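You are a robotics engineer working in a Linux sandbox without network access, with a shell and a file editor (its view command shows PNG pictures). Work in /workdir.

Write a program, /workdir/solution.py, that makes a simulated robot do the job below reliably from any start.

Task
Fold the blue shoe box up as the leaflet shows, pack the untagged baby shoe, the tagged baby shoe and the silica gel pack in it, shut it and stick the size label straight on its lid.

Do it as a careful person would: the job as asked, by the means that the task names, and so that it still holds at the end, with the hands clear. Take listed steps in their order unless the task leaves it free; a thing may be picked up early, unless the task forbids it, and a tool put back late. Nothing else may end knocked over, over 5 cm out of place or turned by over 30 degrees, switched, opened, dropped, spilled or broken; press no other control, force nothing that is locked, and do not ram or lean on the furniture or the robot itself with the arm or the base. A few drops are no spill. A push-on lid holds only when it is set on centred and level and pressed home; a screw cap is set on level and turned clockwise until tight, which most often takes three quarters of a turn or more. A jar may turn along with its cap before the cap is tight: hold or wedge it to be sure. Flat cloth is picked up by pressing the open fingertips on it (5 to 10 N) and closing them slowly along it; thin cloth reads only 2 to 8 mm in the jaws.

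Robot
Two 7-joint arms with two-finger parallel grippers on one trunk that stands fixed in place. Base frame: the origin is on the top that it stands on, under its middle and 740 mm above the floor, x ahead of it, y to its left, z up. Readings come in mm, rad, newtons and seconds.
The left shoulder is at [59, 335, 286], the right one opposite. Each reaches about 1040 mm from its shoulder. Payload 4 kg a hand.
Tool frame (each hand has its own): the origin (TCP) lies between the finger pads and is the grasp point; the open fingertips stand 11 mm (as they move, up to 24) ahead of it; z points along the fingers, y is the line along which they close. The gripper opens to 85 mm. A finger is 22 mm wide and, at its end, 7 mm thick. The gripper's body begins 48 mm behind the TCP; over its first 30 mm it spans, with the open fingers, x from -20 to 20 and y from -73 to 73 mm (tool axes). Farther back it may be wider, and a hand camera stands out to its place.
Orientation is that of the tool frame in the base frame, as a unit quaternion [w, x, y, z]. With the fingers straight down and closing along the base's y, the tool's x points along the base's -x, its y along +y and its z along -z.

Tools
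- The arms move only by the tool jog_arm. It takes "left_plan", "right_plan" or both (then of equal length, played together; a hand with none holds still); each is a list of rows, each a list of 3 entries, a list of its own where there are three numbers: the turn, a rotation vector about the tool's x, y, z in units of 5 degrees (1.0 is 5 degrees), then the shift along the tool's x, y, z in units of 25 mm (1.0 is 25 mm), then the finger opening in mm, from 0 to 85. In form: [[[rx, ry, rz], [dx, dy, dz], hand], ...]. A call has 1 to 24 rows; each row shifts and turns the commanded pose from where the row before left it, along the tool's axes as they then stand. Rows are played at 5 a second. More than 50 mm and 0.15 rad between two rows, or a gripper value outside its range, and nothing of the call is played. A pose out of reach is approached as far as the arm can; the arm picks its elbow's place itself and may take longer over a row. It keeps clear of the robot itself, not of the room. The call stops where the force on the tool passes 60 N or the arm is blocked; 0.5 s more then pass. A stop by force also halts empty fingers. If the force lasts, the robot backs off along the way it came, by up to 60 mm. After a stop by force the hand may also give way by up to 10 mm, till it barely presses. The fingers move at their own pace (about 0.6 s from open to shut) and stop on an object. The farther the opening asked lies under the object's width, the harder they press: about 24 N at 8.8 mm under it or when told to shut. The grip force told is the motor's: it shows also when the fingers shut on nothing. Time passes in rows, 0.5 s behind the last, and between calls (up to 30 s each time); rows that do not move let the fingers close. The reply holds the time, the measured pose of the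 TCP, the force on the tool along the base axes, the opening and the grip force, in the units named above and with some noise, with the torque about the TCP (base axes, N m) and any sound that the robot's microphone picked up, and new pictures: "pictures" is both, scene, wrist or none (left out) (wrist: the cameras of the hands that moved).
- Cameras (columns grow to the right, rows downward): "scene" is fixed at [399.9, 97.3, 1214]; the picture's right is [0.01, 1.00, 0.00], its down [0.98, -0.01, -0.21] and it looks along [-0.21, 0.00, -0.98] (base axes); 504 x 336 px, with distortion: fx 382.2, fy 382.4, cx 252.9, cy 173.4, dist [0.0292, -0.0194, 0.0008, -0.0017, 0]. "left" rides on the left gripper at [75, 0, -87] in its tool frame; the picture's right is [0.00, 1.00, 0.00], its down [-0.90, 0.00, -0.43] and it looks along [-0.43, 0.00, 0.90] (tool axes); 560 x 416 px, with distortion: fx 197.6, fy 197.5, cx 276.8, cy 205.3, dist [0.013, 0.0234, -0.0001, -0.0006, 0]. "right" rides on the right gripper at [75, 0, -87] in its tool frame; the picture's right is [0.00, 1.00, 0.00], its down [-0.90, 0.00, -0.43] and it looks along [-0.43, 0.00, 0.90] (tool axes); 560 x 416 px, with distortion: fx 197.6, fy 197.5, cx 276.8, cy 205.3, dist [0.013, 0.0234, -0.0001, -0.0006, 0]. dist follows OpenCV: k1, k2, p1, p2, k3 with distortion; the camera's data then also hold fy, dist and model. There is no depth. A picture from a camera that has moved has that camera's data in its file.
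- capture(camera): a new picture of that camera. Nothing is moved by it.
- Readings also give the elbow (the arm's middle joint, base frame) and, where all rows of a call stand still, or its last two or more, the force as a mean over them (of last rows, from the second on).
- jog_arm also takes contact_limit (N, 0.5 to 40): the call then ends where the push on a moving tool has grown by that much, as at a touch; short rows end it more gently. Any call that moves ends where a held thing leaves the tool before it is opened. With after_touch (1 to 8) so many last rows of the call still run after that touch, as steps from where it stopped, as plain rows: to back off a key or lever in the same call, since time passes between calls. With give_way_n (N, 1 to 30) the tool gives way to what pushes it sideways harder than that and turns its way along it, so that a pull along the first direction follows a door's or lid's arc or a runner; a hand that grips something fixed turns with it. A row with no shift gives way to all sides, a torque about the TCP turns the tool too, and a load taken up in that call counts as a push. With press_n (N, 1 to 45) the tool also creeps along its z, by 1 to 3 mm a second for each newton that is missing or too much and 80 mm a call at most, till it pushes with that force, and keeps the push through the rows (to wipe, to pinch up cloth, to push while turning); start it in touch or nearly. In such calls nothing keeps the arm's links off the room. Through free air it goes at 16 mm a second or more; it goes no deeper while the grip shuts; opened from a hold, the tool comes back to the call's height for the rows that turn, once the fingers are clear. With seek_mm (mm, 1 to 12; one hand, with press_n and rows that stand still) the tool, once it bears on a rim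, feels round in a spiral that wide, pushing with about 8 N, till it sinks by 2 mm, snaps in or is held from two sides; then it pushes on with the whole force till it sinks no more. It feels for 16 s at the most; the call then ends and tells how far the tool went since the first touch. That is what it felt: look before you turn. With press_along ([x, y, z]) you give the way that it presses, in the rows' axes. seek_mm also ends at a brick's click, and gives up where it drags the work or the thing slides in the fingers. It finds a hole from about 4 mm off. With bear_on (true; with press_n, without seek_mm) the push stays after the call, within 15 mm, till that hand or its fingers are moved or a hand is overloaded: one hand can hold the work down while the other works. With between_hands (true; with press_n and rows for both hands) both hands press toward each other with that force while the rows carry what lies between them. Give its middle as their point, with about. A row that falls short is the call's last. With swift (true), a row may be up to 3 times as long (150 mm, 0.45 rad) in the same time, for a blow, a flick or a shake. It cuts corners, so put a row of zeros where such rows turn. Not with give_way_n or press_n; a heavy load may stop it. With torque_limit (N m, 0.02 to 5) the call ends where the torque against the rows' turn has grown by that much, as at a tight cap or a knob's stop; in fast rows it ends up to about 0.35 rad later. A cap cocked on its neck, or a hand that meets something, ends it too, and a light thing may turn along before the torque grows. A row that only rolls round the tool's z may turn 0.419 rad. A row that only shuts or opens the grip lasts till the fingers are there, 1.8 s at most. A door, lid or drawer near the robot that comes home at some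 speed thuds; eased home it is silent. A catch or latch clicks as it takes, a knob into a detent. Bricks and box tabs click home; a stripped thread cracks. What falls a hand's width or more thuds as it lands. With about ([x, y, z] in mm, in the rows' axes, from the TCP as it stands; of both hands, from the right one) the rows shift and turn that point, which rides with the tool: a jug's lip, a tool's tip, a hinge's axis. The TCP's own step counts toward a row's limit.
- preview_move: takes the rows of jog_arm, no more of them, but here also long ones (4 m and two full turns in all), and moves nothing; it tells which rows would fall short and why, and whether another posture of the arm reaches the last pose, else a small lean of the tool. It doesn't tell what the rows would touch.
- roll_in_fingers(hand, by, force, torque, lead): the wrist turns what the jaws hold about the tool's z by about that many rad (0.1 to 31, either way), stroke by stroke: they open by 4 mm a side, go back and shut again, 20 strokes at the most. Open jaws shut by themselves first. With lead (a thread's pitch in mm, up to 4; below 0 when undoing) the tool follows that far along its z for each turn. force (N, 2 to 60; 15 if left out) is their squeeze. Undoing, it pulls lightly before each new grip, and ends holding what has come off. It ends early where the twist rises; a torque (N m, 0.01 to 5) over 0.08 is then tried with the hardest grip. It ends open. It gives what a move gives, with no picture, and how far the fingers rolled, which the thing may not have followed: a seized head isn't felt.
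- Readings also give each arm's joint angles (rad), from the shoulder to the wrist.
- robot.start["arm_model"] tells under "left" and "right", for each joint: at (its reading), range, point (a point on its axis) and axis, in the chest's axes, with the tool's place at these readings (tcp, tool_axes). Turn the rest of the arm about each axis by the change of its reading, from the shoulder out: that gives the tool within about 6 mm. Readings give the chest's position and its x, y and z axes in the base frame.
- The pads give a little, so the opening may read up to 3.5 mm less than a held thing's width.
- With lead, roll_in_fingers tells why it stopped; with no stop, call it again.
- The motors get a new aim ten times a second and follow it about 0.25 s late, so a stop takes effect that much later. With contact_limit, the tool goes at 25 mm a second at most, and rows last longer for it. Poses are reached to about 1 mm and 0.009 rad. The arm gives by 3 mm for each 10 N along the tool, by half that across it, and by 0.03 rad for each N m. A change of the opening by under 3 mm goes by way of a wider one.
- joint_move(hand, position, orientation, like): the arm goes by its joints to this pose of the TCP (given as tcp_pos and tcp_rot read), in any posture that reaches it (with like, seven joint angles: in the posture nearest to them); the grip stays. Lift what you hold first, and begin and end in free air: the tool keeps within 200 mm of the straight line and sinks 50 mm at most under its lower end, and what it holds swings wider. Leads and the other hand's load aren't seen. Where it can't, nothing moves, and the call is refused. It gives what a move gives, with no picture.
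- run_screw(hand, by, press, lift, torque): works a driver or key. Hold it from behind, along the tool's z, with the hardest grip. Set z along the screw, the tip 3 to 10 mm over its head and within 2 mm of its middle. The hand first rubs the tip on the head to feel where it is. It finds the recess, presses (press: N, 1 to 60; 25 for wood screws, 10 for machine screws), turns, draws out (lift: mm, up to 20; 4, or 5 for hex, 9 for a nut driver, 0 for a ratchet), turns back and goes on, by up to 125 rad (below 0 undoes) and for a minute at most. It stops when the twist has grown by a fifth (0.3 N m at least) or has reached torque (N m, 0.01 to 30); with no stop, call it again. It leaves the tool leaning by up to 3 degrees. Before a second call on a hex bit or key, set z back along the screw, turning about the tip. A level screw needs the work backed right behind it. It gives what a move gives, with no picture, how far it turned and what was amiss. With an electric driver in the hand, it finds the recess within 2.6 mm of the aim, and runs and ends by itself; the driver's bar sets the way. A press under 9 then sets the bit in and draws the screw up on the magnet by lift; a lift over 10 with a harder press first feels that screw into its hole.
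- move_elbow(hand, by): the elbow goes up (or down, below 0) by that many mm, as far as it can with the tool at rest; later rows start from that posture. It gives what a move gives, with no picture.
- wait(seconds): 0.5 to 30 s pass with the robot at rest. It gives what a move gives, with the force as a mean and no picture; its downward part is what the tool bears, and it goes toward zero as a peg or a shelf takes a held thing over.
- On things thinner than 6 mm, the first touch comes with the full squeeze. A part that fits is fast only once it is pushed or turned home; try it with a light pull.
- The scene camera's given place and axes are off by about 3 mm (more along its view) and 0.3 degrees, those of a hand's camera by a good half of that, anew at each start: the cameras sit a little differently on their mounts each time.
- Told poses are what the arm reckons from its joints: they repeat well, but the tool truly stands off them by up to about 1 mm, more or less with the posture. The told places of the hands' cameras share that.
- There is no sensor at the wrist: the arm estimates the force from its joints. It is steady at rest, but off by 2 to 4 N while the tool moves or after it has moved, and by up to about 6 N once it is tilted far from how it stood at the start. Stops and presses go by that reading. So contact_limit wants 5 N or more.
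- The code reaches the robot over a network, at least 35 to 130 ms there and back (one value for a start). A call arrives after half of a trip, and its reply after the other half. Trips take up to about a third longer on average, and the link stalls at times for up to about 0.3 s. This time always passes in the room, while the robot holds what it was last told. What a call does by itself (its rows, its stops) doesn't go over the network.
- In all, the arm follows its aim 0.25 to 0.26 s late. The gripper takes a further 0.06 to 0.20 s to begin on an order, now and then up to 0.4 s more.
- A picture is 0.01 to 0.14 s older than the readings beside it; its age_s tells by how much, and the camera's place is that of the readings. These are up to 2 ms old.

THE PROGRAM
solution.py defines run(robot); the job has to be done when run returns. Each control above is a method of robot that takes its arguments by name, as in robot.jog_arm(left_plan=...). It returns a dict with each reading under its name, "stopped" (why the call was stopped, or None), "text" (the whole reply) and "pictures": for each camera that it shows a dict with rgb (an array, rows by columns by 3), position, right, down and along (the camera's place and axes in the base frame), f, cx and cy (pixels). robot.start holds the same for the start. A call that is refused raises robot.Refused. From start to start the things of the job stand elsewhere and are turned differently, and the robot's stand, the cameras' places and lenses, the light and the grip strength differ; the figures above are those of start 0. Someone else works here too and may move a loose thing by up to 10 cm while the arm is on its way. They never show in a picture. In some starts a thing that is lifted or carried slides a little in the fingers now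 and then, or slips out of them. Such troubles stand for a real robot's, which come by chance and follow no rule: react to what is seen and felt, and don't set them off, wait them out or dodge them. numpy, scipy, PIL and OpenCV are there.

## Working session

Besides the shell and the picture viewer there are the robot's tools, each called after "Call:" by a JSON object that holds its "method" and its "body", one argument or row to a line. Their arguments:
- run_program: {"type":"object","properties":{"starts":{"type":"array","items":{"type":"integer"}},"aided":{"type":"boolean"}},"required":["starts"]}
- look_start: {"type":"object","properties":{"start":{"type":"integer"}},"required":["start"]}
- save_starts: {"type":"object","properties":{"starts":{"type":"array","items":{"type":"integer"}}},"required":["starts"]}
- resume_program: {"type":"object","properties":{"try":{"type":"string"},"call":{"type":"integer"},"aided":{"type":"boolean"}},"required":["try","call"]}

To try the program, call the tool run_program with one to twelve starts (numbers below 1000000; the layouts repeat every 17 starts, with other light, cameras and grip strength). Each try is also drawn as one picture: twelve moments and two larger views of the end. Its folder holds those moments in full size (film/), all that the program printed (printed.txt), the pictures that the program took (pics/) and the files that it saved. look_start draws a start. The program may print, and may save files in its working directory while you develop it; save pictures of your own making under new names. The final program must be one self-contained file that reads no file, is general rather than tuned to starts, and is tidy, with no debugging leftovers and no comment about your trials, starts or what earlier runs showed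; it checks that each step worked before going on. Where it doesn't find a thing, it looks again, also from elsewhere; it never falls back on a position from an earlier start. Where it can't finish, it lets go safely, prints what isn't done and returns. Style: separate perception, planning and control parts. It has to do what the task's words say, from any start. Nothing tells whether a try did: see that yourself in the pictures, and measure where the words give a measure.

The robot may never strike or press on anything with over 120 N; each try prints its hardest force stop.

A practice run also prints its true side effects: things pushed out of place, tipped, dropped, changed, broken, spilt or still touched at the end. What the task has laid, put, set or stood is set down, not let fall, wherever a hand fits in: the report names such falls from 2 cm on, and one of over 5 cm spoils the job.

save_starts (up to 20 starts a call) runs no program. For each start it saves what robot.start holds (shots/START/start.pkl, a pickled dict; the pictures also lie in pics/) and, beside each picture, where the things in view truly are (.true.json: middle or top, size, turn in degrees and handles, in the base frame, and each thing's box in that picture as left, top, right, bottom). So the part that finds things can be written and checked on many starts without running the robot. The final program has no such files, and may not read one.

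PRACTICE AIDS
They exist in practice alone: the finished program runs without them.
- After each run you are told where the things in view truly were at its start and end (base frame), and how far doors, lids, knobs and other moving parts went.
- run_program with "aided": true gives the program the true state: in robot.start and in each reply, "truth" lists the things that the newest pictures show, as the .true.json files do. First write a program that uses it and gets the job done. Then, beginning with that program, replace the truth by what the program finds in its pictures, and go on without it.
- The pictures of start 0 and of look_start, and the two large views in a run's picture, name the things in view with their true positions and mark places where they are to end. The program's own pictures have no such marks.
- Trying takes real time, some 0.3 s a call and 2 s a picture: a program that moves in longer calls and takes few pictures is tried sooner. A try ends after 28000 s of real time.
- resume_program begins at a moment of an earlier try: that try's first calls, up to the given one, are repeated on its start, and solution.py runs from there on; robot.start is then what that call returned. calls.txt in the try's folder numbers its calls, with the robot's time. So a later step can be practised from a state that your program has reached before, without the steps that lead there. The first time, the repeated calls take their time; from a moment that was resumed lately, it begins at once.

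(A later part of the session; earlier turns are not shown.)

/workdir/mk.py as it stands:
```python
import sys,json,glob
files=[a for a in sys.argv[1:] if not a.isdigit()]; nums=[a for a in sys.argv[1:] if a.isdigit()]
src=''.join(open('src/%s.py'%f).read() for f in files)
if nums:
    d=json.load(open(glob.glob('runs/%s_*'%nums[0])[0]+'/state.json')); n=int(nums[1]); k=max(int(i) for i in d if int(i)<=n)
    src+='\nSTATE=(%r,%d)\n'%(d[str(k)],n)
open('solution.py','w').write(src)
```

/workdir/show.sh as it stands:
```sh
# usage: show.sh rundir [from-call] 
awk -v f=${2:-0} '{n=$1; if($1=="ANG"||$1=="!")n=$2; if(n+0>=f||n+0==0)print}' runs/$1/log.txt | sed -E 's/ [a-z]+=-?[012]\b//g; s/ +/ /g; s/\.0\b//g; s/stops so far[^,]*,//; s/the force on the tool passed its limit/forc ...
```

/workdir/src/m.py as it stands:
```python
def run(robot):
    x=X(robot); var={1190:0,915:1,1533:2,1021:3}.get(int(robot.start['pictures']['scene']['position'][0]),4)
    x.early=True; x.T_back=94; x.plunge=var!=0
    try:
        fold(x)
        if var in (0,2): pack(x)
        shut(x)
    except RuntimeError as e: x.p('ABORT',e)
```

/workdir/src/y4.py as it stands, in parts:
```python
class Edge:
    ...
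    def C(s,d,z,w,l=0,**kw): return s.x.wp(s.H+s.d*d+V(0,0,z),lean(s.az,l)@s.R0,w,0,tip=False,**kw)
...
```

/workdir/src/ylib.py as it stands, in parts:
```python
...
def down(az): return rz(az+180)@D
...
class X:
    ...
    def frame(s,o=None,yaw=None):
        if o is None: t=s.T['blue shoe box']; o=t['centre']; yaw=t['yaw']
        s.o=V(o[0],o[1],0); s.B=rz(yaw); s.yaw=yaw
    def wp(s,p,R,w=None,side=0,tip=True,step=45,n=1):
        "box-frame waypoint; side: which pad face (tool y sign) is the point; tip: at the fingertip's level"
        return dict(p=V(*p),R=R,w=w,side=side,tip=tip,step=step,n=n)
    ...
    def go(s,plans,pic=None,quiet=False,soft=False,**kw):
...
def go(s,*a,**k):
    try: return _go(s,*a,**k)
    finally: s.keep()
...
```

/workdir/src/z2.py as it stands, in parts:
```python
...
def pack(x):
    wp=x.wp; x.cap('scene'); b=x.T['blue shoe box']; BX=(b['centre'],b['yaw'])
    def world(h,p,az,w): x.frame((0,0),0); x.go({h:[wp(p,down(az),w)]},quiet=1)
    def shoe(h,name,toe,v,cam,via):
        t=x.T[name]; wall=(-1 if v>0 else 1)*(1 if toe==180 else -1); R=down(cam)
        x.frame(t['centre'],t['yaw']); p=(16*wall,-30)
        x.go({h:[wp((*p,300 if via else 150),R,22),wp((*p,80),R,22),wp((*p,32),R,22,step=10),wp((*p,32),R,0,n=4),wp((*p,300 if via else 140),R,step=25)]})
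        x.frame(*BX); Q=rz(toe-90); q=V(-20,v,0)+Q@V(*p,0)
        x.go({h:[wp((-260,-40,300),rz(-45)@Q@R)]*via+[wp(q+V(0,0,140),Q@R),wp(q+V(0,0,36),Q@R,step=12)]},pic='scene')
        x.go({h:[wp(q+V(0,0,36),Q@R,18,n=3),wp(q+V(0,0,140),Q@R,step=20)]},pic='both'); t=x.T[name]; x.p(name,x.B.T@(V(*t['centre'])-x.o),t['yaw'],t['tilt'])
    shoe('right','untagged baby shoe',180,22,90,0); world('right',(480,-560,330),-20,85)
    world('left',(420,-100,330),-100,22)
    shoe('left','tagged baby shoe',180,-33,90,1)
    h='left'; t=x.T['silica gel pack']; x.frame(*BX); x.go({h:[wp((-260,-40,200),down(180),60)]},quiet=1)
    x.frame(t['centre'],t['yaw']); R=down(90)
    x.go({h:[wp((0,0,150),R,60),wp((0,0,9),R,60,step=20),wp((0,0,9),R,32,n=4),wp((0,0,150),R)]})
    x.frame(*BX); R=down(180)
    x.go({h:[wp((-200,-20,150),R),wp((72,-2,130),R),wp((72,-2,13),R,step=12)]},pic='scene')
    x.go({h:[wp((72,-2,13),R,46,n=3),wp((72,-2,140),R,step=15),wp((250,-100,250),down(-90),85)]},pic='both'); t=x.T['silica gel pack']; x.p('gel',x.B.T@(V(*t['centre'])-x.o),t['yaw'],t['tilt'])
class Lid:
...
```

Call:
{"method": "run_program", "body": {
  "starts": [16,33,50,67],
  "aided": true
}}

```text
start 16: the program ran to its end; ended at 258 s after 101 calls; force stops 0; side effects: none; picture: runs/049_start16/film.png
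truly, at the start (base frame, mm): blue shoe box middle [276.0, 90.0, 2.0], turned 88.0 degrees; untagged baby shoe middle [356.0, -306.0, 31.0], turned -113.0 degrees; blue shoe box inside top [272.0, 90.0, 3.0], turned 88.0 degrees; tagged baby shoe middle [11.0, -168.0, 31.0], turned 103.0 degrees; silica gel pack middle [157.0, -242.0, 13.0], turned 171.0 degrees; size label middle [327.0, 458.0, 75.0], turned 124.0 degrees; shoe strap middle [363.0, -309.0, 46.0], turned to -0.0 degrees (shut 0.0, open 110.0); blue shoe box front wall middle [380.0, 87.0, 2.0], turned to 0.0 degrees (shut 90.0, open 0.0); blue shoe box right front ear middle [382.0, 222.0, 2.0], turned to -0.0 degrees (shut 90.0, open 0.0); blue shoe box left front ear middle [375.0, -48.0, 2.0], turned to -0.0 degrees (shut 90.0, open 0.0); blue shoe box right outer wall middle [280.0, 236.0, 2.0], turned to -0.0 degrees (shut 90.0, open 0.0); blue shoe box left inner wall middle [270.0, -137.0, 2.0], turned to 0.0 degrees (shut 90.0, open 0.0); blue shoe box right wall top middle [281.0, 277.0, 2.0], turned to 0.0 degrees (shut 90.0, open 0.0); blue shoe box left wall top middle [271.0, -97.0, 2.0], turned to 0.0 degrees (shut 90.0, open 0.0); blue shoe box right inner wall middle [282.0, 317.0, 2.0], turned to 0.0 degrees (shut 90.0, open 0.0); blue shoe box left outer wall middle [272.0, -56.0, 2.0], turned to -0.0 degrees (shut 90.0, open 0.0)
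truly, at the end (base frame, mm): blue shoe box middle [324.0, 59.0, 2.0], turned 90.0 degrees; untagged baby shoe middle [298.0, 38.0, 34.0], turned 179.0 degrees; blue shoe box inside top [320.0, 59.0, 3.0], turned 90.0 degrees; tagged baby shoe middle [358.0, 40.0, 34.0], turned -178.0 degrees; silica gel pack middle [157.0, -242.0, 13.0], turned 171.0 degrees; size label middle [327.0, 458.0, 75.0], turned 124.0 degrees; blue shoe box left lid wing middle [244.0, -66.0, 141.0], turned to 0.2 degrees (shut 90.0, open 0.0); blue shoe box left back ear middle [284.0, -46.0, 41.0], turned to 89.6 degrees (shut 90.0, open 0.0); blue shoe box left wall top middle [324.0, -46.0, 77.0], turned to 86.8 degrees (shut 90.0, open 0.0); blue shoe box left outer wall middle [324.0, -49.0, 39.0], turned to 89.6 degrees (shut 90.0, open 0.0); blue shoe box left inner wall middle [324.0, -42.0, 40.0], turned to 92.6 degrees (shut 90.0, open 0.0); blue shoe box lid middle [244.0, 59.0, 141.0], turned to -0.0 degrees (shut 90.0, open 0.0); blue shoe box tuck flap middle [234.0, 59.0, 239.0], turned to 0.0 degrees (shut 90.0, open 0.0); shoe strap middle [298.0, 31.0, 49.0], turned to -0.0 degrees (shut 0.0, open 110.0); blue shoe box back wall middle [254.0, 59.0, 39.0], turned to 84.4 degrees (shut 90.0, open 0.0); baby shoe tag middle [359.0, 14.0, 55.0], turned to 0.0 degrees (shut -10.0, open 30.0)
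truly, parts that move: shoe strap turns from 0 (shut) to 110 (open) degrees: -0 at the start, -0 to -0 on the way, -0 at the end; blue shoe box front wall turns from 90 (shut) to 0 (open) degrees: 0 at the start, 0 to 145.9 on the way, 89.5 at the end; blue shoe box right front ear turns from 90 (shut) to 0 (open) degrees: -0 at the start, -25.7 to 163.2 on the way, 89.6 at the end; blue shoe box left front ear turns from 90 (shut) to 0 (open) degrees: -0 at the start, -46.5 to 165.9 on the way, 89.6 at the end; blue shoe box right outer wall turns from 90 (shut) to 0 (open) degrees: -0 at the start, -0 to 90.5 on the way, 89.8 at the end; blue shoe box left inner wall turns from 90 (shut) to 0 (open) degrees: 0 at the start, 0 to 133.8 on the way, 92.6 at the end; blue shoe box right wall top turns from 90 (shut) to 0 (open) degrees: 0 at the start, -1.1 to 81.4 on the way, 75.2 at the end; blue shoe box left wall top turns from 90 (shut) to 0 (open) degrees: 0 at the start, -1.3 to 87.8 on the way, 86.8 at the end

start 33: the program ran to its end; ended at 153 s after 55 calls; force stops 0; side effects: shoebox left back ear is still touched; shoebox right side is still touched; shoebox right roll is still touched; shoebox right inner is still touched; shoebox left side is still touched; picture: runs/049_start33/film.png
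truly, at the start (base frame, mm): blue shoe box middle [276.0, 90.0, 2.0], turned 88.0 degrees; untagged baby shoe middle [356.0, -306.0, 31.0], turned -113.0 degrees; blue shoe box inside top [272.0, 90.0, 3.0], turned 88.0 degrees; tagged baby shoe middle [11.0, -168.0, 31.0], turned 103.0 degrees; silica gel pack middle [157.0, -242.0, 13.0], turned 171.0 degrees; size label middle [327.0, 458.0, 75.0], turned 124.0 degrees; shoe strap middle [363.0, -309.0, 46.0], turned to -0.0 degrees (shut 0.0, open 110.0); blue shoe box front wall middle [380.0, 87.0, 2.0], turned to 0.0 degrees (shut 90.0, open 0.0); blue shoe box right front ear middle [382.0, 222.0, 2.0], turned to -0.0 degrees (shut 90.0, open 0.0); blue shoe box left front ear middle [375.0, -48.0, 2.0], turned to -0.0 degrees (shut 90.0, open 0.0); blue shoe box left inner wall middle [270.0, -137.0, 2.0], turned to 0.0 degrees (shut 90.0, open 0.0); blue shoe box left wall top middle [271.0, -97.0, 2.0], turned to 0.0 degrees (shut 90.0, open 0.0); blue shoe box right outer wall middle [280.0, 236.0, 2.0], turned to -0.0 degrees (shut 90.0, open 0.0); blue shoe box left outer wall middle [272.0, -56.0, 2.0], turned to -0.0 degrees (shut 90.0, open 0.0); blue shoe box right wall top middle [281.0, 277.0, 2.0], turned to 0.0 degrees (shut 90.0, open 0.0); blue shoe box right inner wall middle [282.0, 317.0, 2.0], turned to 0.0 degrees (shut 90.0, open 0.0)
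truly, at the end (base frame, mm): blue shoe box middle [421.0, 63.0, 2.0], turned 90.0 degrees; untagged baby shoe middle [356.0, -306.0, 31.0], turned -113.0 degrees; blue shoe box inside top [417.0, 63.0, 3.0], turned 90.0 degrees; tagged baby shoe middle [11.0, -168.0, 31.0], turned 103.0 degrees; silica gel pack middle [157.0, -242.0, 13.0], turned 171.0 degrees; size label middle [327.0, 458.0, 75.0], turned 124.0 degrees; blue shoe box right outer wall middle [420.0, 171.0, 39.0], turned to 90.0 degrees (shut 90.0, open 0.0); blue shoe box right inner wall middle [421.0, 165.0, 42.0], turned to 110.7 degrees (shut 90.0, open 0.0); blue shoe box left back ear middle [378.0, -59.0, 40.0], turned to 56.4 degrees (shut 90.0, open 0.0); blue shoe box right front ear middle [459.0, 168.0, 40.0], turned to 89.6 degrees (shut 90.0, open 0.0); blue shoe box left outer wall middle [422.0, -83.0, 1.0], turned to -0.0 degrees (shut 90.0, open 0.0); blue shoe box right back ear middle [381.0, 168.0, 40.0], turned to 89.6 degrees (shut 90.0, open 0.0); blue shoe box right wall top middle [421.0, 168.0, 78.0], turned to 69.3 degrees (shut 90.0, open 0.0); blue shoe box left wall top middle [423.0, -124.0, 2.0], turned to 0.8 degrees (shut 90.0, open 0.0); blue shoe box left front ear middle [497.0, -71.0, 37.0], turned to -10.9 degrees (shut 90.0, open 0.0); blue shoe box left inner wall middle [423.0, -164.0, 2.0], turned to 0.2 degrees (shut 90.0, open 0.0)
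truly, parts that move: shoe strap turns from 0 (shut) to 110 (open) degrees: -0 at the start, -0 to -0 on the way, -0 at the end; blue shoe box front wall turns from 90 (shut) to 0 (open) degrees: 0 at the start, 0 to 145.8 on the way, 86.1 at the end; blue shoe box right front ear turns from 90 (shut) to 0 (open) degrees: -0 at the start, -25.2 to 163 on the way, 89.6 at the end; blue shoe box left front ear turns from 90 (shut) to 0 (open) degrees: -0 at the start, -25.2 to -0 on the way, -10.9 at the end; blue shoe box left inner wall turns from 90 (shut) to 0 (open) degrees: 0 at the start, 0 to 0.2 on the way, 0.2 at the end; blue shoe box left wall top turns from 90 (shut) to 0 (open) degrees: 0 at the start, 0 to 0.8 on the way, 0.8 at the end; blue shoe box right outer wall turns from 90 (shut) to 0 (open) degrees: -0 at the start, -0 to 90.4 on the way, 90 at the end; blue shoe box left outer wall turns from 90 (shut) to 0 (open) degrees: -0 at the start, -1.1 to 0.3 on the way, -0 at the end

start 50: the program ran to its end; ended at 276 s after 101 calls; force stops 0; side effects: none; picture: runs/049_start50/film.png
truly, at the start (base frame, mm): blue shoe box middle [276.0, 90.0, 2.0], turned 88.0 degrees; untagged baby shoe middle [356.0, -306.0, 31.0], turned -113.0 degrees; blue shoe box inside top [272.0, 90.0, 3.0], turned 88.0 degrees; tagged baby shoe middle [11.0, -168.0, 31.0], turned 103.0 degrees; silica gel pack middle [157.0, -242.0, 13.0], turned 171.0 degrees; size label middle [327.0, 458.0, 75.0], turned 124.0 degrees; blue shoe box right front ear middle [382.0, 222.0, 2.0], turned to -0.0 degrees (shut 90.0, open 0.0); blue shoe box front wall middle [380.0, 87.0, 2.0], turned to 0.0 degrees (shut 90.0, open 0.0); blue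 shoe box right outer wall middle [280.0, 236.0, 2.0], turned to -0.0 degrees (shut 90.0, open 0.0); shoe strap middle [363.0, -309.0, 46.0], turned to -0.0 degrees (shut 0.0, open 110.0); blue shoe box right wall top middle [281.0, 277.0, 2.0], turned to 0.0 degrees (shut 90.0, open 0.0); blue shoe box left front ear middle [375.0, -48.0, 2.0], turned to -0.0 degrees (shut 90.0, open 0.0); blue shoe box right inner wall middle [282.0, 317.0, 2.0], turned to 0.0 degrees (shut 90.0, open 0.0); blue shoe box right back ear middle [177.0, 228.0, 2.0], turned to 0.0 degrees (shut 90.0, open 0.0); blue shoe box back wall middle [172.0, 93.0, 2.0], turned to -0.0 degrees (shut 90.0, open 0.0); blue shoe box left outer wall middle [272.0, -56.0, 2.0], turned to -0.0 degrees (shut 90.0, open 0.0)
truly, at the end (base frame, mm): blue shoe box middle [325.0, 60.0, 2.0], turned 90.0 degrees; untagged baby shoe middle [301.0, 43.0, 34.0], turned 179.0 degrees; blue shoe box inside top [321.0, 60.0, 3.0], turned 90.0 degrees; tagged baby shoe middle [361.0, 39.0, 34.0], turned -178.0 degrees; silica gel pack middle [157.0, -242.0, 13.0], turned 171.0 degrees; size label middle [327.0, 458.0, 75.0], turned 124.0 degrees; blue shoe box left lid wing middle [245.0, -65.0, 141.0], turned to 0.1 degrees (shut 90.0, open 0.0); blue shoe box left back ear middle [285.0, -45.0, 40.0], turned to 89.6 degrees (shut 90.0, open 0.0); blue shoe box left wall top middle [324.0, -45.0, 77.0], turned to 89.6 degrees (shut 90.0, open 0.0); blue shoe box left outer wall middle [324.0, -48.0, 39.0], turned to 89.6 degrees (shut 90.0, open 0.0); blue shoe box left inner wall middle [325.0, -41.0, 40.0], turned to 89.9 degrees (shut 90.0, open 0.0); blue shoe box lid middle [245.0, 60.0, 141.0], turned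 to -0.1 degrees (shut 90.0, open 0.0); blue shoe box tuck flap middle [236.0, 60.0, 239.0], turned to -0.0 degrees (shut 90.0, open 0.0); shoe strap middle [301.0, 36.0, 49.0], turned to -0.0 degrees (shut 0.0, open 110.0); blue shoe box back wall middle [255.0, 60.0, 39.0], turned to 84.6 degrees (shut 90.0, open 0.0); baby shoe tag middle [362.0, 13.0, 55.0], turned to 0.0 degrees (shut -10.0, open 30.0)
truly, parts that move: blue shoe box right front ear turns from 90 (shut) to 0 (open) degrees: -0 at the start, -20.4 to 164.4 on the way, 89.6 at the end; blue shoe box front wall turns from 90 (shut) to 0 (open) degrees: 0 at the start, 0 to 144 on the way, 88.9 at the end; blue shoe box right outer wall turns from 90 (shut) to 0 (open) degrees: -0 at the start, -0 to 90.3 on the way, 89.6 at the end; shoe strap turns from 0 (shut) to 110 (open) degrees: -0 at the start, -0 to -0 on the way, -0 at the end; blue shoe box right wall top turns from 90 (shut) to 0 (open) degrees: 0 at the start, -1.5 to 93.4 on the way, 88 at the end; blue shoe box left front ear turns from 90 (shut) to 0 (open) degrees: -0 at the start, -46.1 to 164.3 on the way, 89.6 at the end; blue shoe box right inner wall turns from 90 (shut) to 0 (open) degrees: 0 at the start, 0 to 134.1 on the way, 91.4 at the end; blue shoe box right back ear turns from 90 (shut) to 0 (open) degrees: 0 at the start, 0 to 169.3 on the way, 89.6 at the end

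start 67: the program ran to its end; ended at 161 s after 60 calls; force stops 0; side effects: shoebox left back ear is still touched; shoebox right side is still touched; shoebox right roll is still touched; shoebox right inner is still touched; shoebox left side is still touched; picture: runs/049_start67/film.png
truly, at the start (base frame, mm): blue shoe box middle [276.0, 90.0, 2.0], turned 88.0 degrees; untagged baby shoe middle [356.0, -306.0, 31.0], turned -113.0 degrees; blue shoe box inside top [272.0, 90.0, 3.0], turned 88.0 degrees; tagged baby shoe middle [11.0, -168.0, 31.0], turned 103.0 degrees; silica gel pack middle [157.0, -242.0, 13.0], turned 171.0 degrees; size label middle [327.0, 458.0, 75.0], turned 124.0 degrees; shoe strap middle [363.0, -309.0, 46.0], turned to -0.0 degrees (shut 0.0, open 110.0); blue shoe box left front ear middle [375.0, -48.0, 2.0], turned to -0.0 degrees (shut 90.0, open 0.0); blue shoe box left inner wall middle [270.0, -137.0, 2.0], turned to 0.0 degrees (shut 90.0, open 0.0); blue shoe box left wall top middle [271.0, -97.0, 2.0], turned to 0.0 degrees (shut 90.0, open 0.0); blue shoe box right front ear middle [382.0, 222.0, 2.0], turned to -0.0 degrees (shut 90.0, open 0.0); blue shoe box left outer wall middle [272.0, -56.0, 2.0], turned to -0.0 degrees (shut 90.0, open 0.0); blue shoe box front wall middle [380.0, 87.0, 2.0], turned to 0.0 degrees (shut 90.0, open 0.0); blue shoe box right outer wall middle [280.0, 236.0, 2.0], turned to -0.0 degrees (shut 90.0, open 0.0); blue shoe box right wall top middle [281.0, 277.0, 2.0], turned to 0.0 degrees (shut 90.0, open 0.0); blue shoe box right inner wall middle [282.0, 317.0, 2.0], turned to 0.0 degrees (shut 90.0, open 0.0)
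truly, at the end (base frame, mm): blue shoe box middle [421.0, 62.0, 2.0], turned 90.0 degrees; untagged baby shoe middle [356.0, -306.0, 31.0], turned -113.0 degrees; blue shoe box inside top [417.0, 62.0, 3.0], turned 90.0 degrees; tagged baby shoe middle [11.0, -168.0, 31.0], turned 103.0 degrees; silica gel pack middle [157.0, -242.0, 13.0], turned 171.0 degrees; size label middle [327.0, 458.0, 75.0], turned 124.0 degrees; blue shoe box right outer wall middle [421.0, 171.0, 39.0], turned to 90.0 degrees (shut 90.0, open 0.0); blue shoe box right inner wall middle [421.0, 164.0, 42.0], turned to 110.4 degrees (shut 90.0, open 0.0); blue shoe box left back ear middle [378.0, -59.0, 39.0], turned to 55.8 degrees (shut 90.0, open 0.0); blue shoe box right front ear middle [461.0, 168.0, 40.0], turned to 89.6 degrees (shut 90.0, open 0.0); blue shoe box left outer wall middle [421.0, -84.0, 1.0], turned to -0.0 degrees (shut 90.0, open 0.0); blue shoe box right back ear middle [384.0, 168.0, 39.0], turned to 89.6 degrees (shut 90.0, open 0.0); blue shoe box right wall top middle [421.0, 167.0, 78.0], turned to 69.6 degrees (shut 90.0, open 0.0); blue shoe box left wall top middle [421.0, -124.0, 2.0], turned to 0.9 degrees (shut 90.0, open 0.0); blue shoe box left front ear middle [494.0, -73.0, 37.0], turned to -6.8 degrees (shut 90.0, open 0.0); blue shoe box left inner wall middle [421.0, -165.0, 2.0], turned to -0.0 degrees (shut 90.0, open 0.0)
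truly, parts that move: shoe strap turns from 0 (shut) to 110 (open) degrees: -0 at the start, -0 to -0 on the way, -0 at the end; blue shoe box left front ear turns from 90 (shut) to 0 (open) degrees: -0 at the start, -18.6 to 0.1 on the way, -6.8 at the end; blue shoe box left inner wall turns from 90 (shut) to 0 (open) degrees: 0 at the start, 0 to 0 on the way, -0 at the end; blue shoe box left wall top turns from 90 (shut) to 0 (open) degrees: 0 at the start, 0 to 0.9 on the way, 0.9 at the end; blue shoe box right front ear turns from 90 (shut) to 0 (open) degrees: -0 at the start, -18.6 to 164 on the way, 89.6 at the end; blue shoe box left outer wall turns from 90 (shut) to 0 (open) degrees: -0 at the start, -0.7 to 0.1 on the way, -0 at the end; blue shoe box front wall turns from 90 (shut) to 0 (open) degrees: 0 at the start, 0 to 143.3 on the way, 84.9 at the end; blue shoe box right outer wall turns from 90 (shut) to 0 (open) degrees: -0 at the start, -0 to 90.3 on the way, 90 at the end
```

```bash
cd /workdir; sh show.sh 049_start50 26
```

```text
 edge 72.5 d 67.5 f 6.6 fz 0.9
 edge 71.1 d 67.5 f 6 fz 1
 edge 70 d 63.9 f 10 fz 0.7
 edge 58.1 d 56 f 1.8 fz -0.1
 edge 57.2 d 52.5 f 6.2 fz 1.2
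26 t72 r err [ 0.2 -0.1 12.7] F [-2.3 8.1 23.7] w 4.1
27 t75 l err [1. 0.1 0.9] F [-2. -0.8 0.4] w 0
 ANG 27 bw=86 fw=85 lbe=56 lfe=-8 rfe=-8 box [421, 61, 2] 90 0
29 t82 l err [ 0.1 -0.2 1.1] F [-0.8 -0. 2.2] w 0
 ANG 29 bw=86 fw~=85 lbe=56 lfe=-8 rbe=169 box [423, 61, 2] 89 0
30 t83 l err [0.4 0.1 0.9] F [-1.2 0.6 1.8] w 0
 ANG 30 bw=86 fw~=85 lbe=56 lfe=-8 rfe=-8 box [423, 61, 2] 89 0
31 t88 l err [ 0.4 -0.3 0.9] F [-0.6 -0. 2.1] w 0
 ANG 31 bw~=87 fw~=85 lbe=56 lfe=-8 rbe=91 rfe=53 box [423, 61, 2] 89 0
33 t95 l err [ 0.8 -0.8 0.8] F [-0.5 0.3 -1.2] w 15.5
 ANG 33 bw~=87 fw=88 lbe=56 lfe=-8 rbe=91 rfe=164 box [423, 61, 2] 89 0
34 t98 l err [ 1.3 -0.5 1.2] F [-1.9 -1. 0. ] w 54
 ANG 34 bw=86 fw~=86 lbe=56 lfe=-8 rbe=91 rfe=87 box [423, 62, 2] 89 0
35 t102 l err [ 1.1 -0.1 0.5] F [-2.1 -0.4 0.7] w 54.7
 edge 77.4 d 72 f 8 fz 0.9
37 t106 l err [6.1 0.1 1.1] F [9.9 1.9 3.5] w 56.4
39 t111 l err [0.5 0.3 0.4] F [ 0.5 -0.6 0.1] w 55.2
 ANG 39 bw~=87 fw~=86 lbe=56 lfe=-8 rbe=91 rfe=87 riw=58 row=15 rwt=14 box [423, 61, 2] 90 0
40 t114 l err [ 2.3 -0.5 4.2] F [ 3.4 1.5 10.6] w 14.4
 ANG 40 bw~=87 fw~=86 lbe=56 lfe=-8 rfe=87 riw=47 row=66 rwt=7 box [423, 61, 2] 89 0
41 t117 l err [-0.1 -0. 0.1] F [-0.9 0.2 2.3] w 0
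 ANG 41 bw=87 fw~=86 lbe=56 lfe=-8 riw=33 box [423, 61, 2] 89 0
44 t128 l err [ 0.5 -0.6 -0.1] F [-0.5 0.8 3.8] w 34
 ANG 44 bw~=87 fw~=85 lbe=56 lfe=-8 rbe=90 rfe=90 riw=134 row=90 rwt=9 box [423, 62, 2] 89 0
45 t130 l err [ 0.7 -0.8 3. ] F [0.6 0. 8.6] w 30.8
 ANG 45 bw~=87 fw~=85 lbe=56 lfe=-8 rbe=90 rfe=90 riw=134 row=90 rwt=25 box [423, 62, 2] 89 0
46 t131 l err [ 0.6 -1.5 17.6] F [ 4.2 4.7 41.3] w 28.4
 ANG 46 bw~=87 fw~=85 lbe=56 lfe=-8 rbe=90 rfe=90 riw=131 row=90 rwt=32 box [423, 62, 2] 89 0
47 t134 l err [-0.8 -2. 16.8] F [-0.5 6.7 38.9] w 18.3
 ANG 47 bw~=87 fw~=85 lbe=56 lfe=-8 rbe=90 rfe=90 riw=126 row=90 rwt=46 box [424, 62, 2] 89 0
 ! 48 ['heard: click, click', 'stopped in row 5 (left hand): the held thing left the tool
50 t138 l err [-0.7 -2.2 17.8] F [ 3.3 9.2 45.8] w 10.4
 ANG 50 bw~=87 fw~=85 lbe=56 lfe=-8 rbe=90 rfe=90 riw=87 row=90 rwt=93 box [423, 61, 2] 90 0
51 t140 l err [-0.5 -0.9 -1.2] F [3.9 1.6 1.1] w 10.4
 ANG 51 bw~=87 fw~=86 lbe=56 lfe=-8 rbe=90 rfe=90 riw=89 row=90 rwt=91 box [423, 61, 2] 90 0
 ! 52 ['stopped in row 9 (left hand): the held thing left the tool
54 t144 l err [-0.3 -2.2 19.9] F [ 6.6 7. 47.9] w 9.9
 ANG 54 bw~=87 fw~=85 lbe=56 lfe=-8 rbe=90 rfe=90 riw=88 row=90 rwt=92 box [424, 61, 2] 89 0
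55 t146 l err [ 0.5 -1.5 -2.9] F [ 1.6 -3.6 -3.8] w 9.7
 ANG 55 bw~=87 fw~=86 lbe=56 lfe=-8 rbe=90 rfe=90 riw=88 row=90 rwt=92 box [424, 61, 2] 89 0
56 t148 l err [ 0.5 0.2 -0.8] F [ 1.9 -0.2 0.3] w 9.7
57 t154 r err [-0.1 -0.7 -2.4] F [ 4.6 -0.5 -0.7] w 23.9
 ANG 57 bw~=85 fw~=86 lbe=49 lfe=-46 rbe=90 rfe=90 riw=90 row=90 rwt=90 box [423, 60, 2] 89 0
58 t159 r err [ 1.3 -1.1 -1.5] F [ 2.4 -2.4 -3.6] w 0
 ANG 58 bw=85 fw=86 rbe=90 rfe=90 riw=90 row=90 rwt=90 box [423, 60, 2] 89 0
59 t160 l err [-0.2 0.4 -0.6] F [-2.9 -1. 4.6] w 9.7 r err [ 1.3 -0.7 -0.9] F [ 1.6 -1.5 -1.7] w 0
 ANG 59 bw=85 fw=86 rbe=90 rfe=90 riw=90 row=90 rwt=90 box [324, 59, 2] 90 0
60 t161 l err [-0.6 0.9 2.3] F [-3.2 3.4 13.6] w 9.7
61 t165 r err [ 0.2 -1.1 -1.5] F [ 4.3 0.8 -1.7] w 0
 ANG 61 bw=85 fw~=86 lbe=161 rbe=90 rfe=90 riw=90 row=90 rwt=90 box [323, 59, 2] 90 0
63 t172 r err [ 0.8 -1. -1.4] F [ 2.6 -0.9 0.1] w 0
 ANG 63 bw=85 fw=85 lfe=53 rbe=90 rfe=90 riw=90 row=90 rwt=90 box [324, 59, 2] 90 0
65 t179 r err [ 0.5 -1. -2.8] F [ 3.3 1.3 -0.4] w 15.5
 ANG 65 bw=85 fw=89 lbe=85 lfe=164 rbe=90 rfe=90 riw=90 row=90 rwt=90 box [325, 59, 2] 90 0
66 t182 r err [ 1. -1.1 -2.2] F [ 1.9 0.6 -2.5] w 53.6
 ANG 66 bw=85 fw=89 lfe=86 rbe=90 rfe=90 riw=90 row=90 rwt=90 box [324, 59, 2] 90 0
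67 t186 r err [-0.4 -0.1 -0.7] F [ 2.5 -1.1 -3.8] w 55.6
 edge 75.9 d 72 f 6.8 fz 0.7
 edge 75 d 70.3 f 8.4 fz 1.2
70 t190 r err [-4.4 1.9 -1.5] F [-8.7 1.4 0.2] w 56.8
72 t196 r err [ 0.2 -1. -1. ] F [-0.7 2.1 -2.8] w 56
 ANG 72 bw~=85 fw~=89 lbe=85 lfe=86 liw=57 low=15 lwt=14 rbe=90 rfe=90 riw=91 row=90 rwt=90 box [325, 60, 2] 90 0
73 t198 r err [ 0.6 -1.1 4.2] F [-1.4 3. 12.7] w 14
 ANG 73 bw~=85 fw~=89 lfe=88 liw=35 low=74 lwt=3 rbe=90 rfe=90 riw=91 row=90 rwt=90 box [325, 60, 2] 90 0
74 t201 r err [ 2.3 -0.9 -1. ] F [ 2.9 0. -2. ] w 0
 ANG 74 bw=85 fw=89 liw=35 rbe=90 rfe=90 riw=91 row=90 rwt=90 box [325, 59, 2] 90 0
77 t212 r err [ 0.7 -0.7 -1.3] F [ 1.2 -0.7 -0.7] w 33.6
 ANG 77 bw~=84 fw~=89 lbe=90 lfe=90 liw=135 low=90 lwt=9 rbe=90 rfe=90 riw=91 row=90 rwt=89 box [324, 60, 2] 90 0
 ! 78 ['stopped in row 4 (right hand): the held thing left the tool
79 t214 r err [ 0.2 -0.7 2.6] F [-0.6 -1.8 3.6] w 30.8
 ANG 79 bw~=85 fw~=89 lbe=90 lfe=90 liw=132 low=90 lwt=28 rbe=90 rfe=90 riw=91 row=90 rwt=89 box [324, 60, 2] 90 0
80 t216 r err [ 0.7 -1.7 17.7] F [-7.9 2.3 36.8] w 29.3
 ANG 80 bw~=85 fw~=89 lbe=90 lfe=90 liw=130 low=90 lwt=33 rbe=90 rfe=90 riw=91 row=90 rwt=89 box [325, 60, 2] 90 0
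81 t218 r err [ 2.1 -1.8 16.6] F [-2.5 1.2 34.2] w 18.3
 ANG 81 bw~=85 fw~=89 lbe=90 lfe=90 liw=125 low=90 lwt=46 rbe=90 rfe=90 riw=91 row=90 rwt=89 box [325, 61, 2] 90 0
 ! 82 ['heard: click, click', 'stopped in row 5 (right hand): the held thing left the tool
83 t221 r err [ 1.4 -2.2 17.9] F [-6.3 3.5 41.7] w 10.4
 ANG 83 bw~=85 fw~=89 lbe=90 lfe=90 liw=90 low=90 lwt=91 rbe=90 rfe=90 riw=91 row=90 rwt=89 box [324, 61, 2] 90 0
84 t223 r err [ 0.6 -0.7 -2.2] F [ 2. -2.1 -4. ] w 9.7
 ANG 84 bw~=85 fw~=89 lbe=90 lfe=90 liw=90 low=90 lwt=90 rbe=90 rfe=90 riw=91 row=90 rwt=89 box [324, 61, 2] 90 0
85 t225 r err [ 0.9 -1.7 19.7] F [-7.8 6.8 46.6] w 9.9
 ANG 85 bw~=85 fw~=89 lbe=90 lfe=90 liw=90 low=90 lwt=91 rbe=90 rfe=90 riw=91 row=90 rwt=89 box [325, 61, 2] 90 0
86 t226 r err [ 0.7 -0.6 -1.6] F [ 1.4 0. -4.5] w 9.7
 ANG 86 bw~=85 fw~=89 lbe=90 lfe=90 liw=90 low=90 lwt=90 rbe=90 rfe=90 riw=91 row=90 rwt=89 box [324, 61, 2] 90 0
87 t230 r err [-0.5 -0.5 -1. ] F [ 0.8 1. -0.6] w 84.8
 ANG 87 bw=85 fw=89 rbe=90 rfe=90 riw=91 row=90 rwt=89 box [325, 60, 2] 90 0
88 t233 l err [ 0.5 -0.1 0.6] F [-1.8 -0.1 1. ] w 85.3
 ANG 88 bw~=85 fw~=89 lbe=90 lfe=90 liw=90 low=90 lwt=90 box [325, 60, 2] 90 0
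 ANG 89 bw~=85 fw~=89 lbe=90 lfe=90 liw=90 low=90 lwt=90 box [325, 60, 2] 90 0
90 t238 r err [-0.4 1.1 -2.7] F [-1.7 -0.3 -1.7] w 7.6
91 t243 r err [ 1. -0.9 -0.8] F [ 2.6 0.3 -3.4] w 7.6
 ANG 91 bw=85 fw=89 liw=90 rbe=90 rfe=90 riw=91 row=90 rwt=88 box [325, 60, 2] 90 0
92 t245 r err [ 0.6 0.3 -0.9] F [ 1.6 -0.2 -1.4] w 18.3
 ANG 92 bw=85 fw=89 lwt=90 riw=91 rwt=88 box [325, 60, 2] 90 0
untagged baby shoe [-17. 22. 34.] 179 0
96 t263 l err [-2. -2.4 2.7] F [-1.4 0.6 0.8] w 7.1
97 t269 l err [-0.4 -1.1 1.6] F [-2.9 0.8 1.3] w 7.1
 ANG 97 bw=85 fw=89 liw=90 low=90 lwt=90 rbe=90 rfe=90 riw=91 row=90 rwt=88 box [325, 60, 2] 90 0
98 t271 l err [-0.5 -0.6 1.5] F [-1.6 -0.4 1.5] w 18.1
 ANG 98 bw=85 fw=89 lwt=90 rwt=88 box [325, 60, 2] 90 0
tagged baby shoe [-21. -36. 34.] -178 0
 ! 100 ['left hand out of reach, approached as far as the arm can: row 6 (row 6: the arm would meet the other arm; short by 17 mm and 0 rad)']
 ANG 101 bw=85 lbe=90 liw=90 low=90 lwt=90 box [325, 60, 2] 90 0
ABORT stop
```

```bash
cd /workdir && sh show.sh 049_start33 41 | sed -E 's/bw.*rfe=90//' | grep -v edge; echo; sh show.sh 049_start67 44 | sed -E 's/bw.*rfe=90//' | grep -v edge| head -20; echo; sh show.sh 049_start16 40 | sed -E 's/bw.*rfe=90//' | grep -v edge | head -24;  sh show.sh 049_start16 76 | sed -E 's/bw.*lfe=90//' | grep -v edge | head -24
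```

```text
41 t124 l err [-0.1 -0.5 2.2] F [-0.3 -0.3 6.6] w 29.7
 ANG 41  riw=134 row=90 rwt=27 box [421, 62, 2] 90 0
42 t126 l err [ 0.3 -1.6 17.6] F [ 0.6 7.8 41.1] w 28.8
 ANG 42  riw=125 row=90 rwt=40 box [421, 62, 2] 90 0
43 t128 l err [-4.1 -1.5 17.7] F [-5.9 8.4 38.9] w 26.9
 ANG 43  riw=129 row=90 rwt=37 box [421, 62, 2] 90 0
44 t129 l err [-6.5 -1.6 22.6] F [-10. 10.7 49.8] w 25.5
 ANG 44  riw=129 row=90 rwt=39 box [421, 62, 2] 90 0
45 t131 l err [-1.7 -1.4 0.9] F [-6.8 -0.7 0.1] w 12.4
 ANG 45  riw=125 row=90 rwt=52 box [421, 62, 2] 90 0
46 t134 l err [-2.8 -1.7 22.2] F [-1.4 10.9 49.1] w 15.6
 ANG 46  riw=104 row=90 rwt=71 box [421, 62, 1] 90 0
47 t135 l err [ 0. -1.3 -0.4] F [-2.8 -1.2 -0.7] w 9.7
 ANG 47  riw=112 row=90 rwt=68 box [421, 62, 2] 90 0
48 t137 l err [-0.3 -1. 22.4] F [ 1.7 12.3 52.8] w 11.5
 ANG 48 bw~=85 fw=86 lfe=-11 rbe=91 rfe=91 riw=109 row=90 rwt=69 box [421, 62, 1] 90 0
49 t140 l err [ 0.5 -0.4 -0.5] F [-4.5 0.7 -0.5] w 9.2
 ANG 49  riw=112 row=90 rwt=68 box [421, 63, 2] 90 0
50 t143 l err [-0.1 -1.1 22.2] F [ 4.2 12.9 49.9] w 11.5
 ANG 50 bw~=85 fw=86 lfe=-11 rbe=91 rfe=91 riw=109 row=90 rwt=69 box [421, 63, 1] 90 0
 ! 51 ['stopped in row 3 (left hand): the held thing left the tool
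53 t148 l err [ 0.5 -0.3 -0.1] F [ 3.7 -0.9 0.1] w 9.2
 ANG 53  riw=113 row=90 rwt=66 box [421, 63, 2] 90 0
54 t151 l err [-0.7 -1.1 22.3] F [ 2.5 14.8 48.7] w 11.5
 ANG 54  riw=108 row=90 rwt=70 box [421, 63, 1] 90 0
55 t152 l err [ 0.3 -0.6 -1.2] F [-0.3 0.2 -4.1] w 9.7
 ANG 55  riw=111 row=90 rwt=69 box [421, 63, 2] 90 0
ABORT no click

45 t130 l err [ 0.7 -0.8 0.4] F [0.8 0.4 3. ] w 34
 ANG 45 fw=85 lfe=-7 rfe=90 riw=133 row=89 rwt=9 box [421, 62, 2] 90 0
46 t132 l err [ 0.3 -1.3 2.1] F [0.6 1.1 6.5] w 30.8
 ANG 46  riw=133 row=90 rwt=27 box [421, 62, 2] 90 0
47 t134 l err [-1.2 -2.1 14.7] F [-1.1 3.8 25.8] w 41.3
 ANG 47  riw=93 row=90 rwt=75 box [421, 62, 2] 90 0
48 t137 l err [-1. -2.3 14.3] F [ 2.2 4.8 33.8] w 19.7
 ANG 48  riw=97 row=90 rwt=75 box [421, 62, 2] 90 0
49 t138 l err [-2.3 -2.3 19.5] F [-1. 7.9 44.9] w 15.1
 ANG 49  riw=104 row=90 rwt=71 box [421, 62, 2] 90 0
50 t140 l err [ 0.8 -1.6 -1.5] F [-2.7 -2. 0. ] w 9.2
 ANG 50  riw=111 row=90 rwt=69 box [421, 62, 2] 90 0
51 t143 l err [-0.1 -1.1 21.7] F [ 4.1 11.8 49.3] w 11.6
 ANG 51  riw=108 row=90 rwt=70 box [421, 62, 1] 90 0
52 t144 l err [ 1. -0.5 -0.7] F [ 2.9 -2.4 -1.9] w 9.2
 ANG 52  riw=111 row=90 rwt=69 box [421, 62, 2] 90 0
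53 t147 l err [-0.1 -1.4 21.8] F [ 4. 12.8 50.8] w 11.1
 ANG 53  riw=109 row=90 rwt=70 box [421, 62, 1] 90 0
54 t148 l err [ 0.9 -1.3 -1.6] F [ 0.4 -1.7 -2.3] w 9.2
 ANG 54  riw=111 row=90 rwt=69 box [421, 62, 2] 90 0

40 t118 l err [-0.1 0.2 0.8] F [-0.4 1.2 2.2] w 72
 ANG 40 bw~=84 fw~=87 lfe=-11 rbe=89 rfe=89 riw=90 row=87 rwt=10 box [421, 61, 2] 90 0
41 t120 l err [ 0.2 -0.5 1.1] F [-0.4 1.4 2.5] w 42.4
 ANG 41  riw=110 row=90 rwt=10 box [421, 61, 2] 90 0
42 t121 l err [ 0.3 -0.4 0.7] F [-0.2 1.8 2.9] w 34
 ANG 42  riw=134 row=90 rwt=9 box [421, 61, 2] 90 0
43 t123 l err [ 1.1 -0.9 2.9] F [1.4 1.5 7.6] w 12
 ANG 43  riw=128 row=90 rwt=47 box [421, 61, 2] 90 0
44 t124 l err [-2.1 -0.7 2. ] F [-4.9 0.7 5.2] w 14.8
45 t126 l err [ 0.6 -0.6 0.7] F [ 0.3 -0.7 3. ] w 9.2
46 t127 l err [ 0.7 -0.6 13.5] F [ 4.7 5.3 32.7] w 9.2
47 t128 l err [ 0.7 -0.7 23.1] F [ 7.4 9. 53.8] w 9.2
 ANG 47  riw=113 row=90 rwt=67 box [421, 61, 1] 90 0
48 t129 l err [ 0.7 -0.7 1.8] F [ 1.9 -1.4 6.9] w 9.2
49 t130 l err [ 0.8 -0.4 0. ] F [-1.6 -1.3 2.2] w 14.4
50 t132 l err [ 0.9 -0.1 0.1] F [0.1 0.9 0.5] w 9.2
51 t133 l err [ 0.9 -0.1 13. ] F [ 3.3 8.3 31.7] w 9.2
 ! 52 ['heard: click, click']
52 t134 l err [ 0.7 -0.5 21.4] F [ 6.2 10.5 48.7] w 9.2
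 ANG 52  riw=99 row=90 rwt=81 box [421, 61, 2] 90 0
53 t135 l err [ 0.8 -0.6 0.4] F [ 1.8 -0.7 2.7] w 9.2
54 t138 l err [ 0.6 0.3 -0.2] F [ 0. 0. -0.9] w 9.6
55 t143 r err [-0.5 -0.4 -0. ] F [ 2. -0.4 0.5] w 24
 ANG 55  riw=101 row=90 rwt=80 box [420, 60, 2] 90 0
76 t200 r err [0.8 0.1 0.2] F [1. 0.4 2.7] w 72
 ANG 76  liw=90 low=88 lwt=10 rbe=90 rfe=90 riw=103 row=90 rwt=77 box [324, 59, 2] 90 0
77 t202 r err [ 0. -0.8 1. ] F [ 1.6 -0.2 4. ] w 42.8
 ANG 77  liw=110 low=90 lwt=10 rbe=90 rfe=90 riw=104 row=90 rwt=77 box [324, 60, 2] 90 0
78 t203 r err [ 0.1 -0.7 0. ] F [1.2 0. 2. ] w 34
 ANG 78  liw=134 low=90 lwt=9 rbe=90 rfe=90 riw=104 row=90 rwt=77 box [324, 59, 2] 90 0
79 t204 r err [ 1.4 -0.6 2.8] F [1.1 0.9 6.3] w 15.6
 ANG 79  liw=127 low=90 lwt=42 rbe=90 rfe=90 riw=104 row=90 rwt=77 box [324, 59, 2] 90 0
 ! 80 ['stopped in row 3 (right hand): the held thing left the tool
81 t206 r err [ 1.6 -2.2 4.5] F [0.7 0.6 7.7] w 13.2
82 t207 r err [ 0.1 -1.9 3.4] F [0.6 0.5 5.2] w 9.6
 ! 83 ['stopped in row 3 (right hand): the held thing left the tool
 ! 84 ['heard: click, click']
84 t209 r err [ 0.5 -2. 10.2] F [-4.2 0.8 26.1] w 9.2
85 t210 r err [ 0.9 -2.1 20.6] F [-7.6 5.3 49.5] w 9.6
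 ANG 85  liw=93 low=90 lwt=87 rbe=90 rfe=90 riw=104 row=90 rwt=76 box [325, 60, 2] 90 0
86 t212 r err [-0.2 -0.6 0.2] F [ 1.8 -1.4 1.5] w 9.6
87 t215 r err [-0.3 0.4 0.1] F [1.2 0. 0.3] w 85.2
 ANG 87 bw=84 fw=90 rbe=90 rfe=90 riw=104 row=90 rwt=76 box [325, 59, 2] 90 0
88 t218 l err [-0.2 -0.5 0.3] F [-0.8 1.6 1.1] w 85.2
 ANG 88  liw=93 low=90 lwt=87 rwt=75 box [325, 59, 2] 90 0
 ANG 89  liw=93 low=90 lwt=87 rwt=75 box [325, 59, 2] 90 0
90 t223 r err [ 1.1 -0.3 -1. ] F [-0.8 -0.6 -0.6] w 7.6
91 t227 r err [ 0.2 0.5 -1. ] F [0.4 1. 0.5] w 7.6
```

View /workdir/runs/049_start33/film.png

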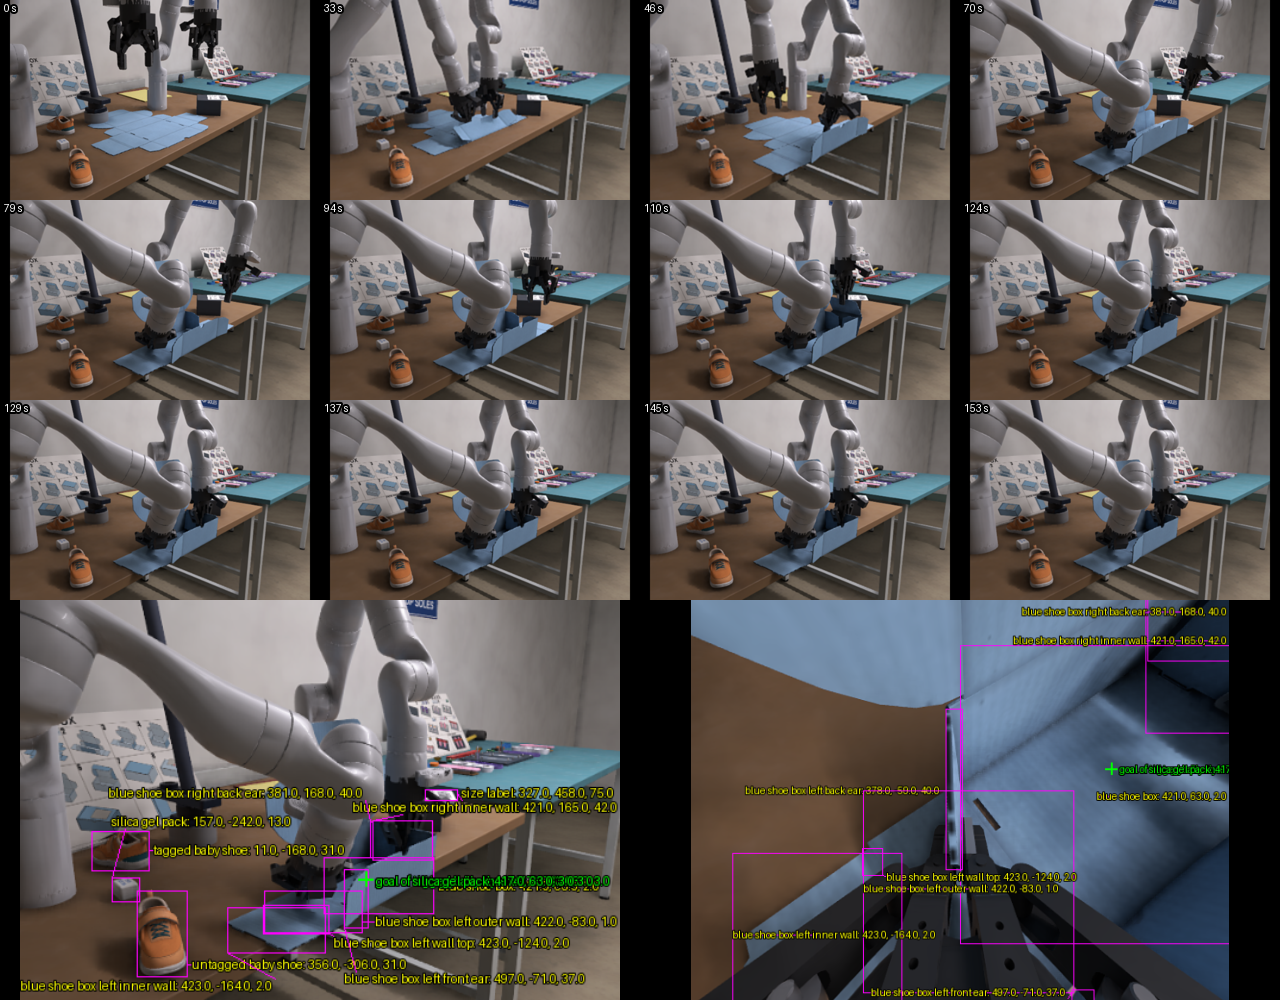

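```bash
cd /workdir && cat >> src/z3.py <<'E'
roll=_roll
def latch(x,A,k):
    e=Edge(x,(0,-5),90-90*k,0,-90); C=lambda z,w,**kw:e.C(min(104.5,109.8-w/2),z,w,**kw); c=x.clicks
    for z in (15,11,19,9):
        x.go({A:[C(36,14.5,n=3),C(z,14.5,step=8)]},pic='scene',soft=True)
        x.go({A:[C(z,w,n=2) for w in (11,7.5,4,0,0)]},pic='scene',soft=True)
        x.go({A:[C(34,0,n=3)]},soft=True,quiet=1)
        if x.clicks>c: break
    else: raise RuntimeError('no click')
    x.go({A:[C(34,14,n=3),C(34,10.5,n=2),C(10,10.5,step=8)]},pic='scene',soft=True)
    x.go({A:[C(34,10.5,n=3)]},pic='scene',soft=True)
E
python - <<'E'
s=open('/workdir/src/z2.py').read()
s=s.replace("x.frame(t['centre'],t['yaw']); R=down(90)\n    x.go({h:[wp((0,0,150),R,60),wp((0,0,9),R,60,step=20),wp((0,0,9),R,32,n=4)","x.frame(t['centre'],t['yaw']); R=down(180)\n    x.go({h:[wp((0,0,150),R,50),wp((0,0,9),R,50,step=20),wp((0,0,9),R,24,n=4)").replace("wp((72,-2,13),R,46,n=3)","wp((72,-2,13),R,38,n=3)")
s=s.replace("x.go({h:[wp((-260,-40,200),down(180),60)]},quiet=1)","x.go({h:[wp((-260,-40,200),down(-90),60)]},quiet=1)").replace("x.frame(*BX); R=down(180)\n    x.go({h:[wp((-200,-20,150),R),","x.frame(*BX); R=down(0)\n    x.go({h:[wp((-200,-20,150),down(-90)),")
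open('/workdir/src/z2.py','w').write(s)
E
sed -i 's/if var in (0,2): pack/if var in (2,): pack/' src/m.py; python mk.py ylib y4 y5 y7 z1 z2 z3 m
```

```text
(no output)
```

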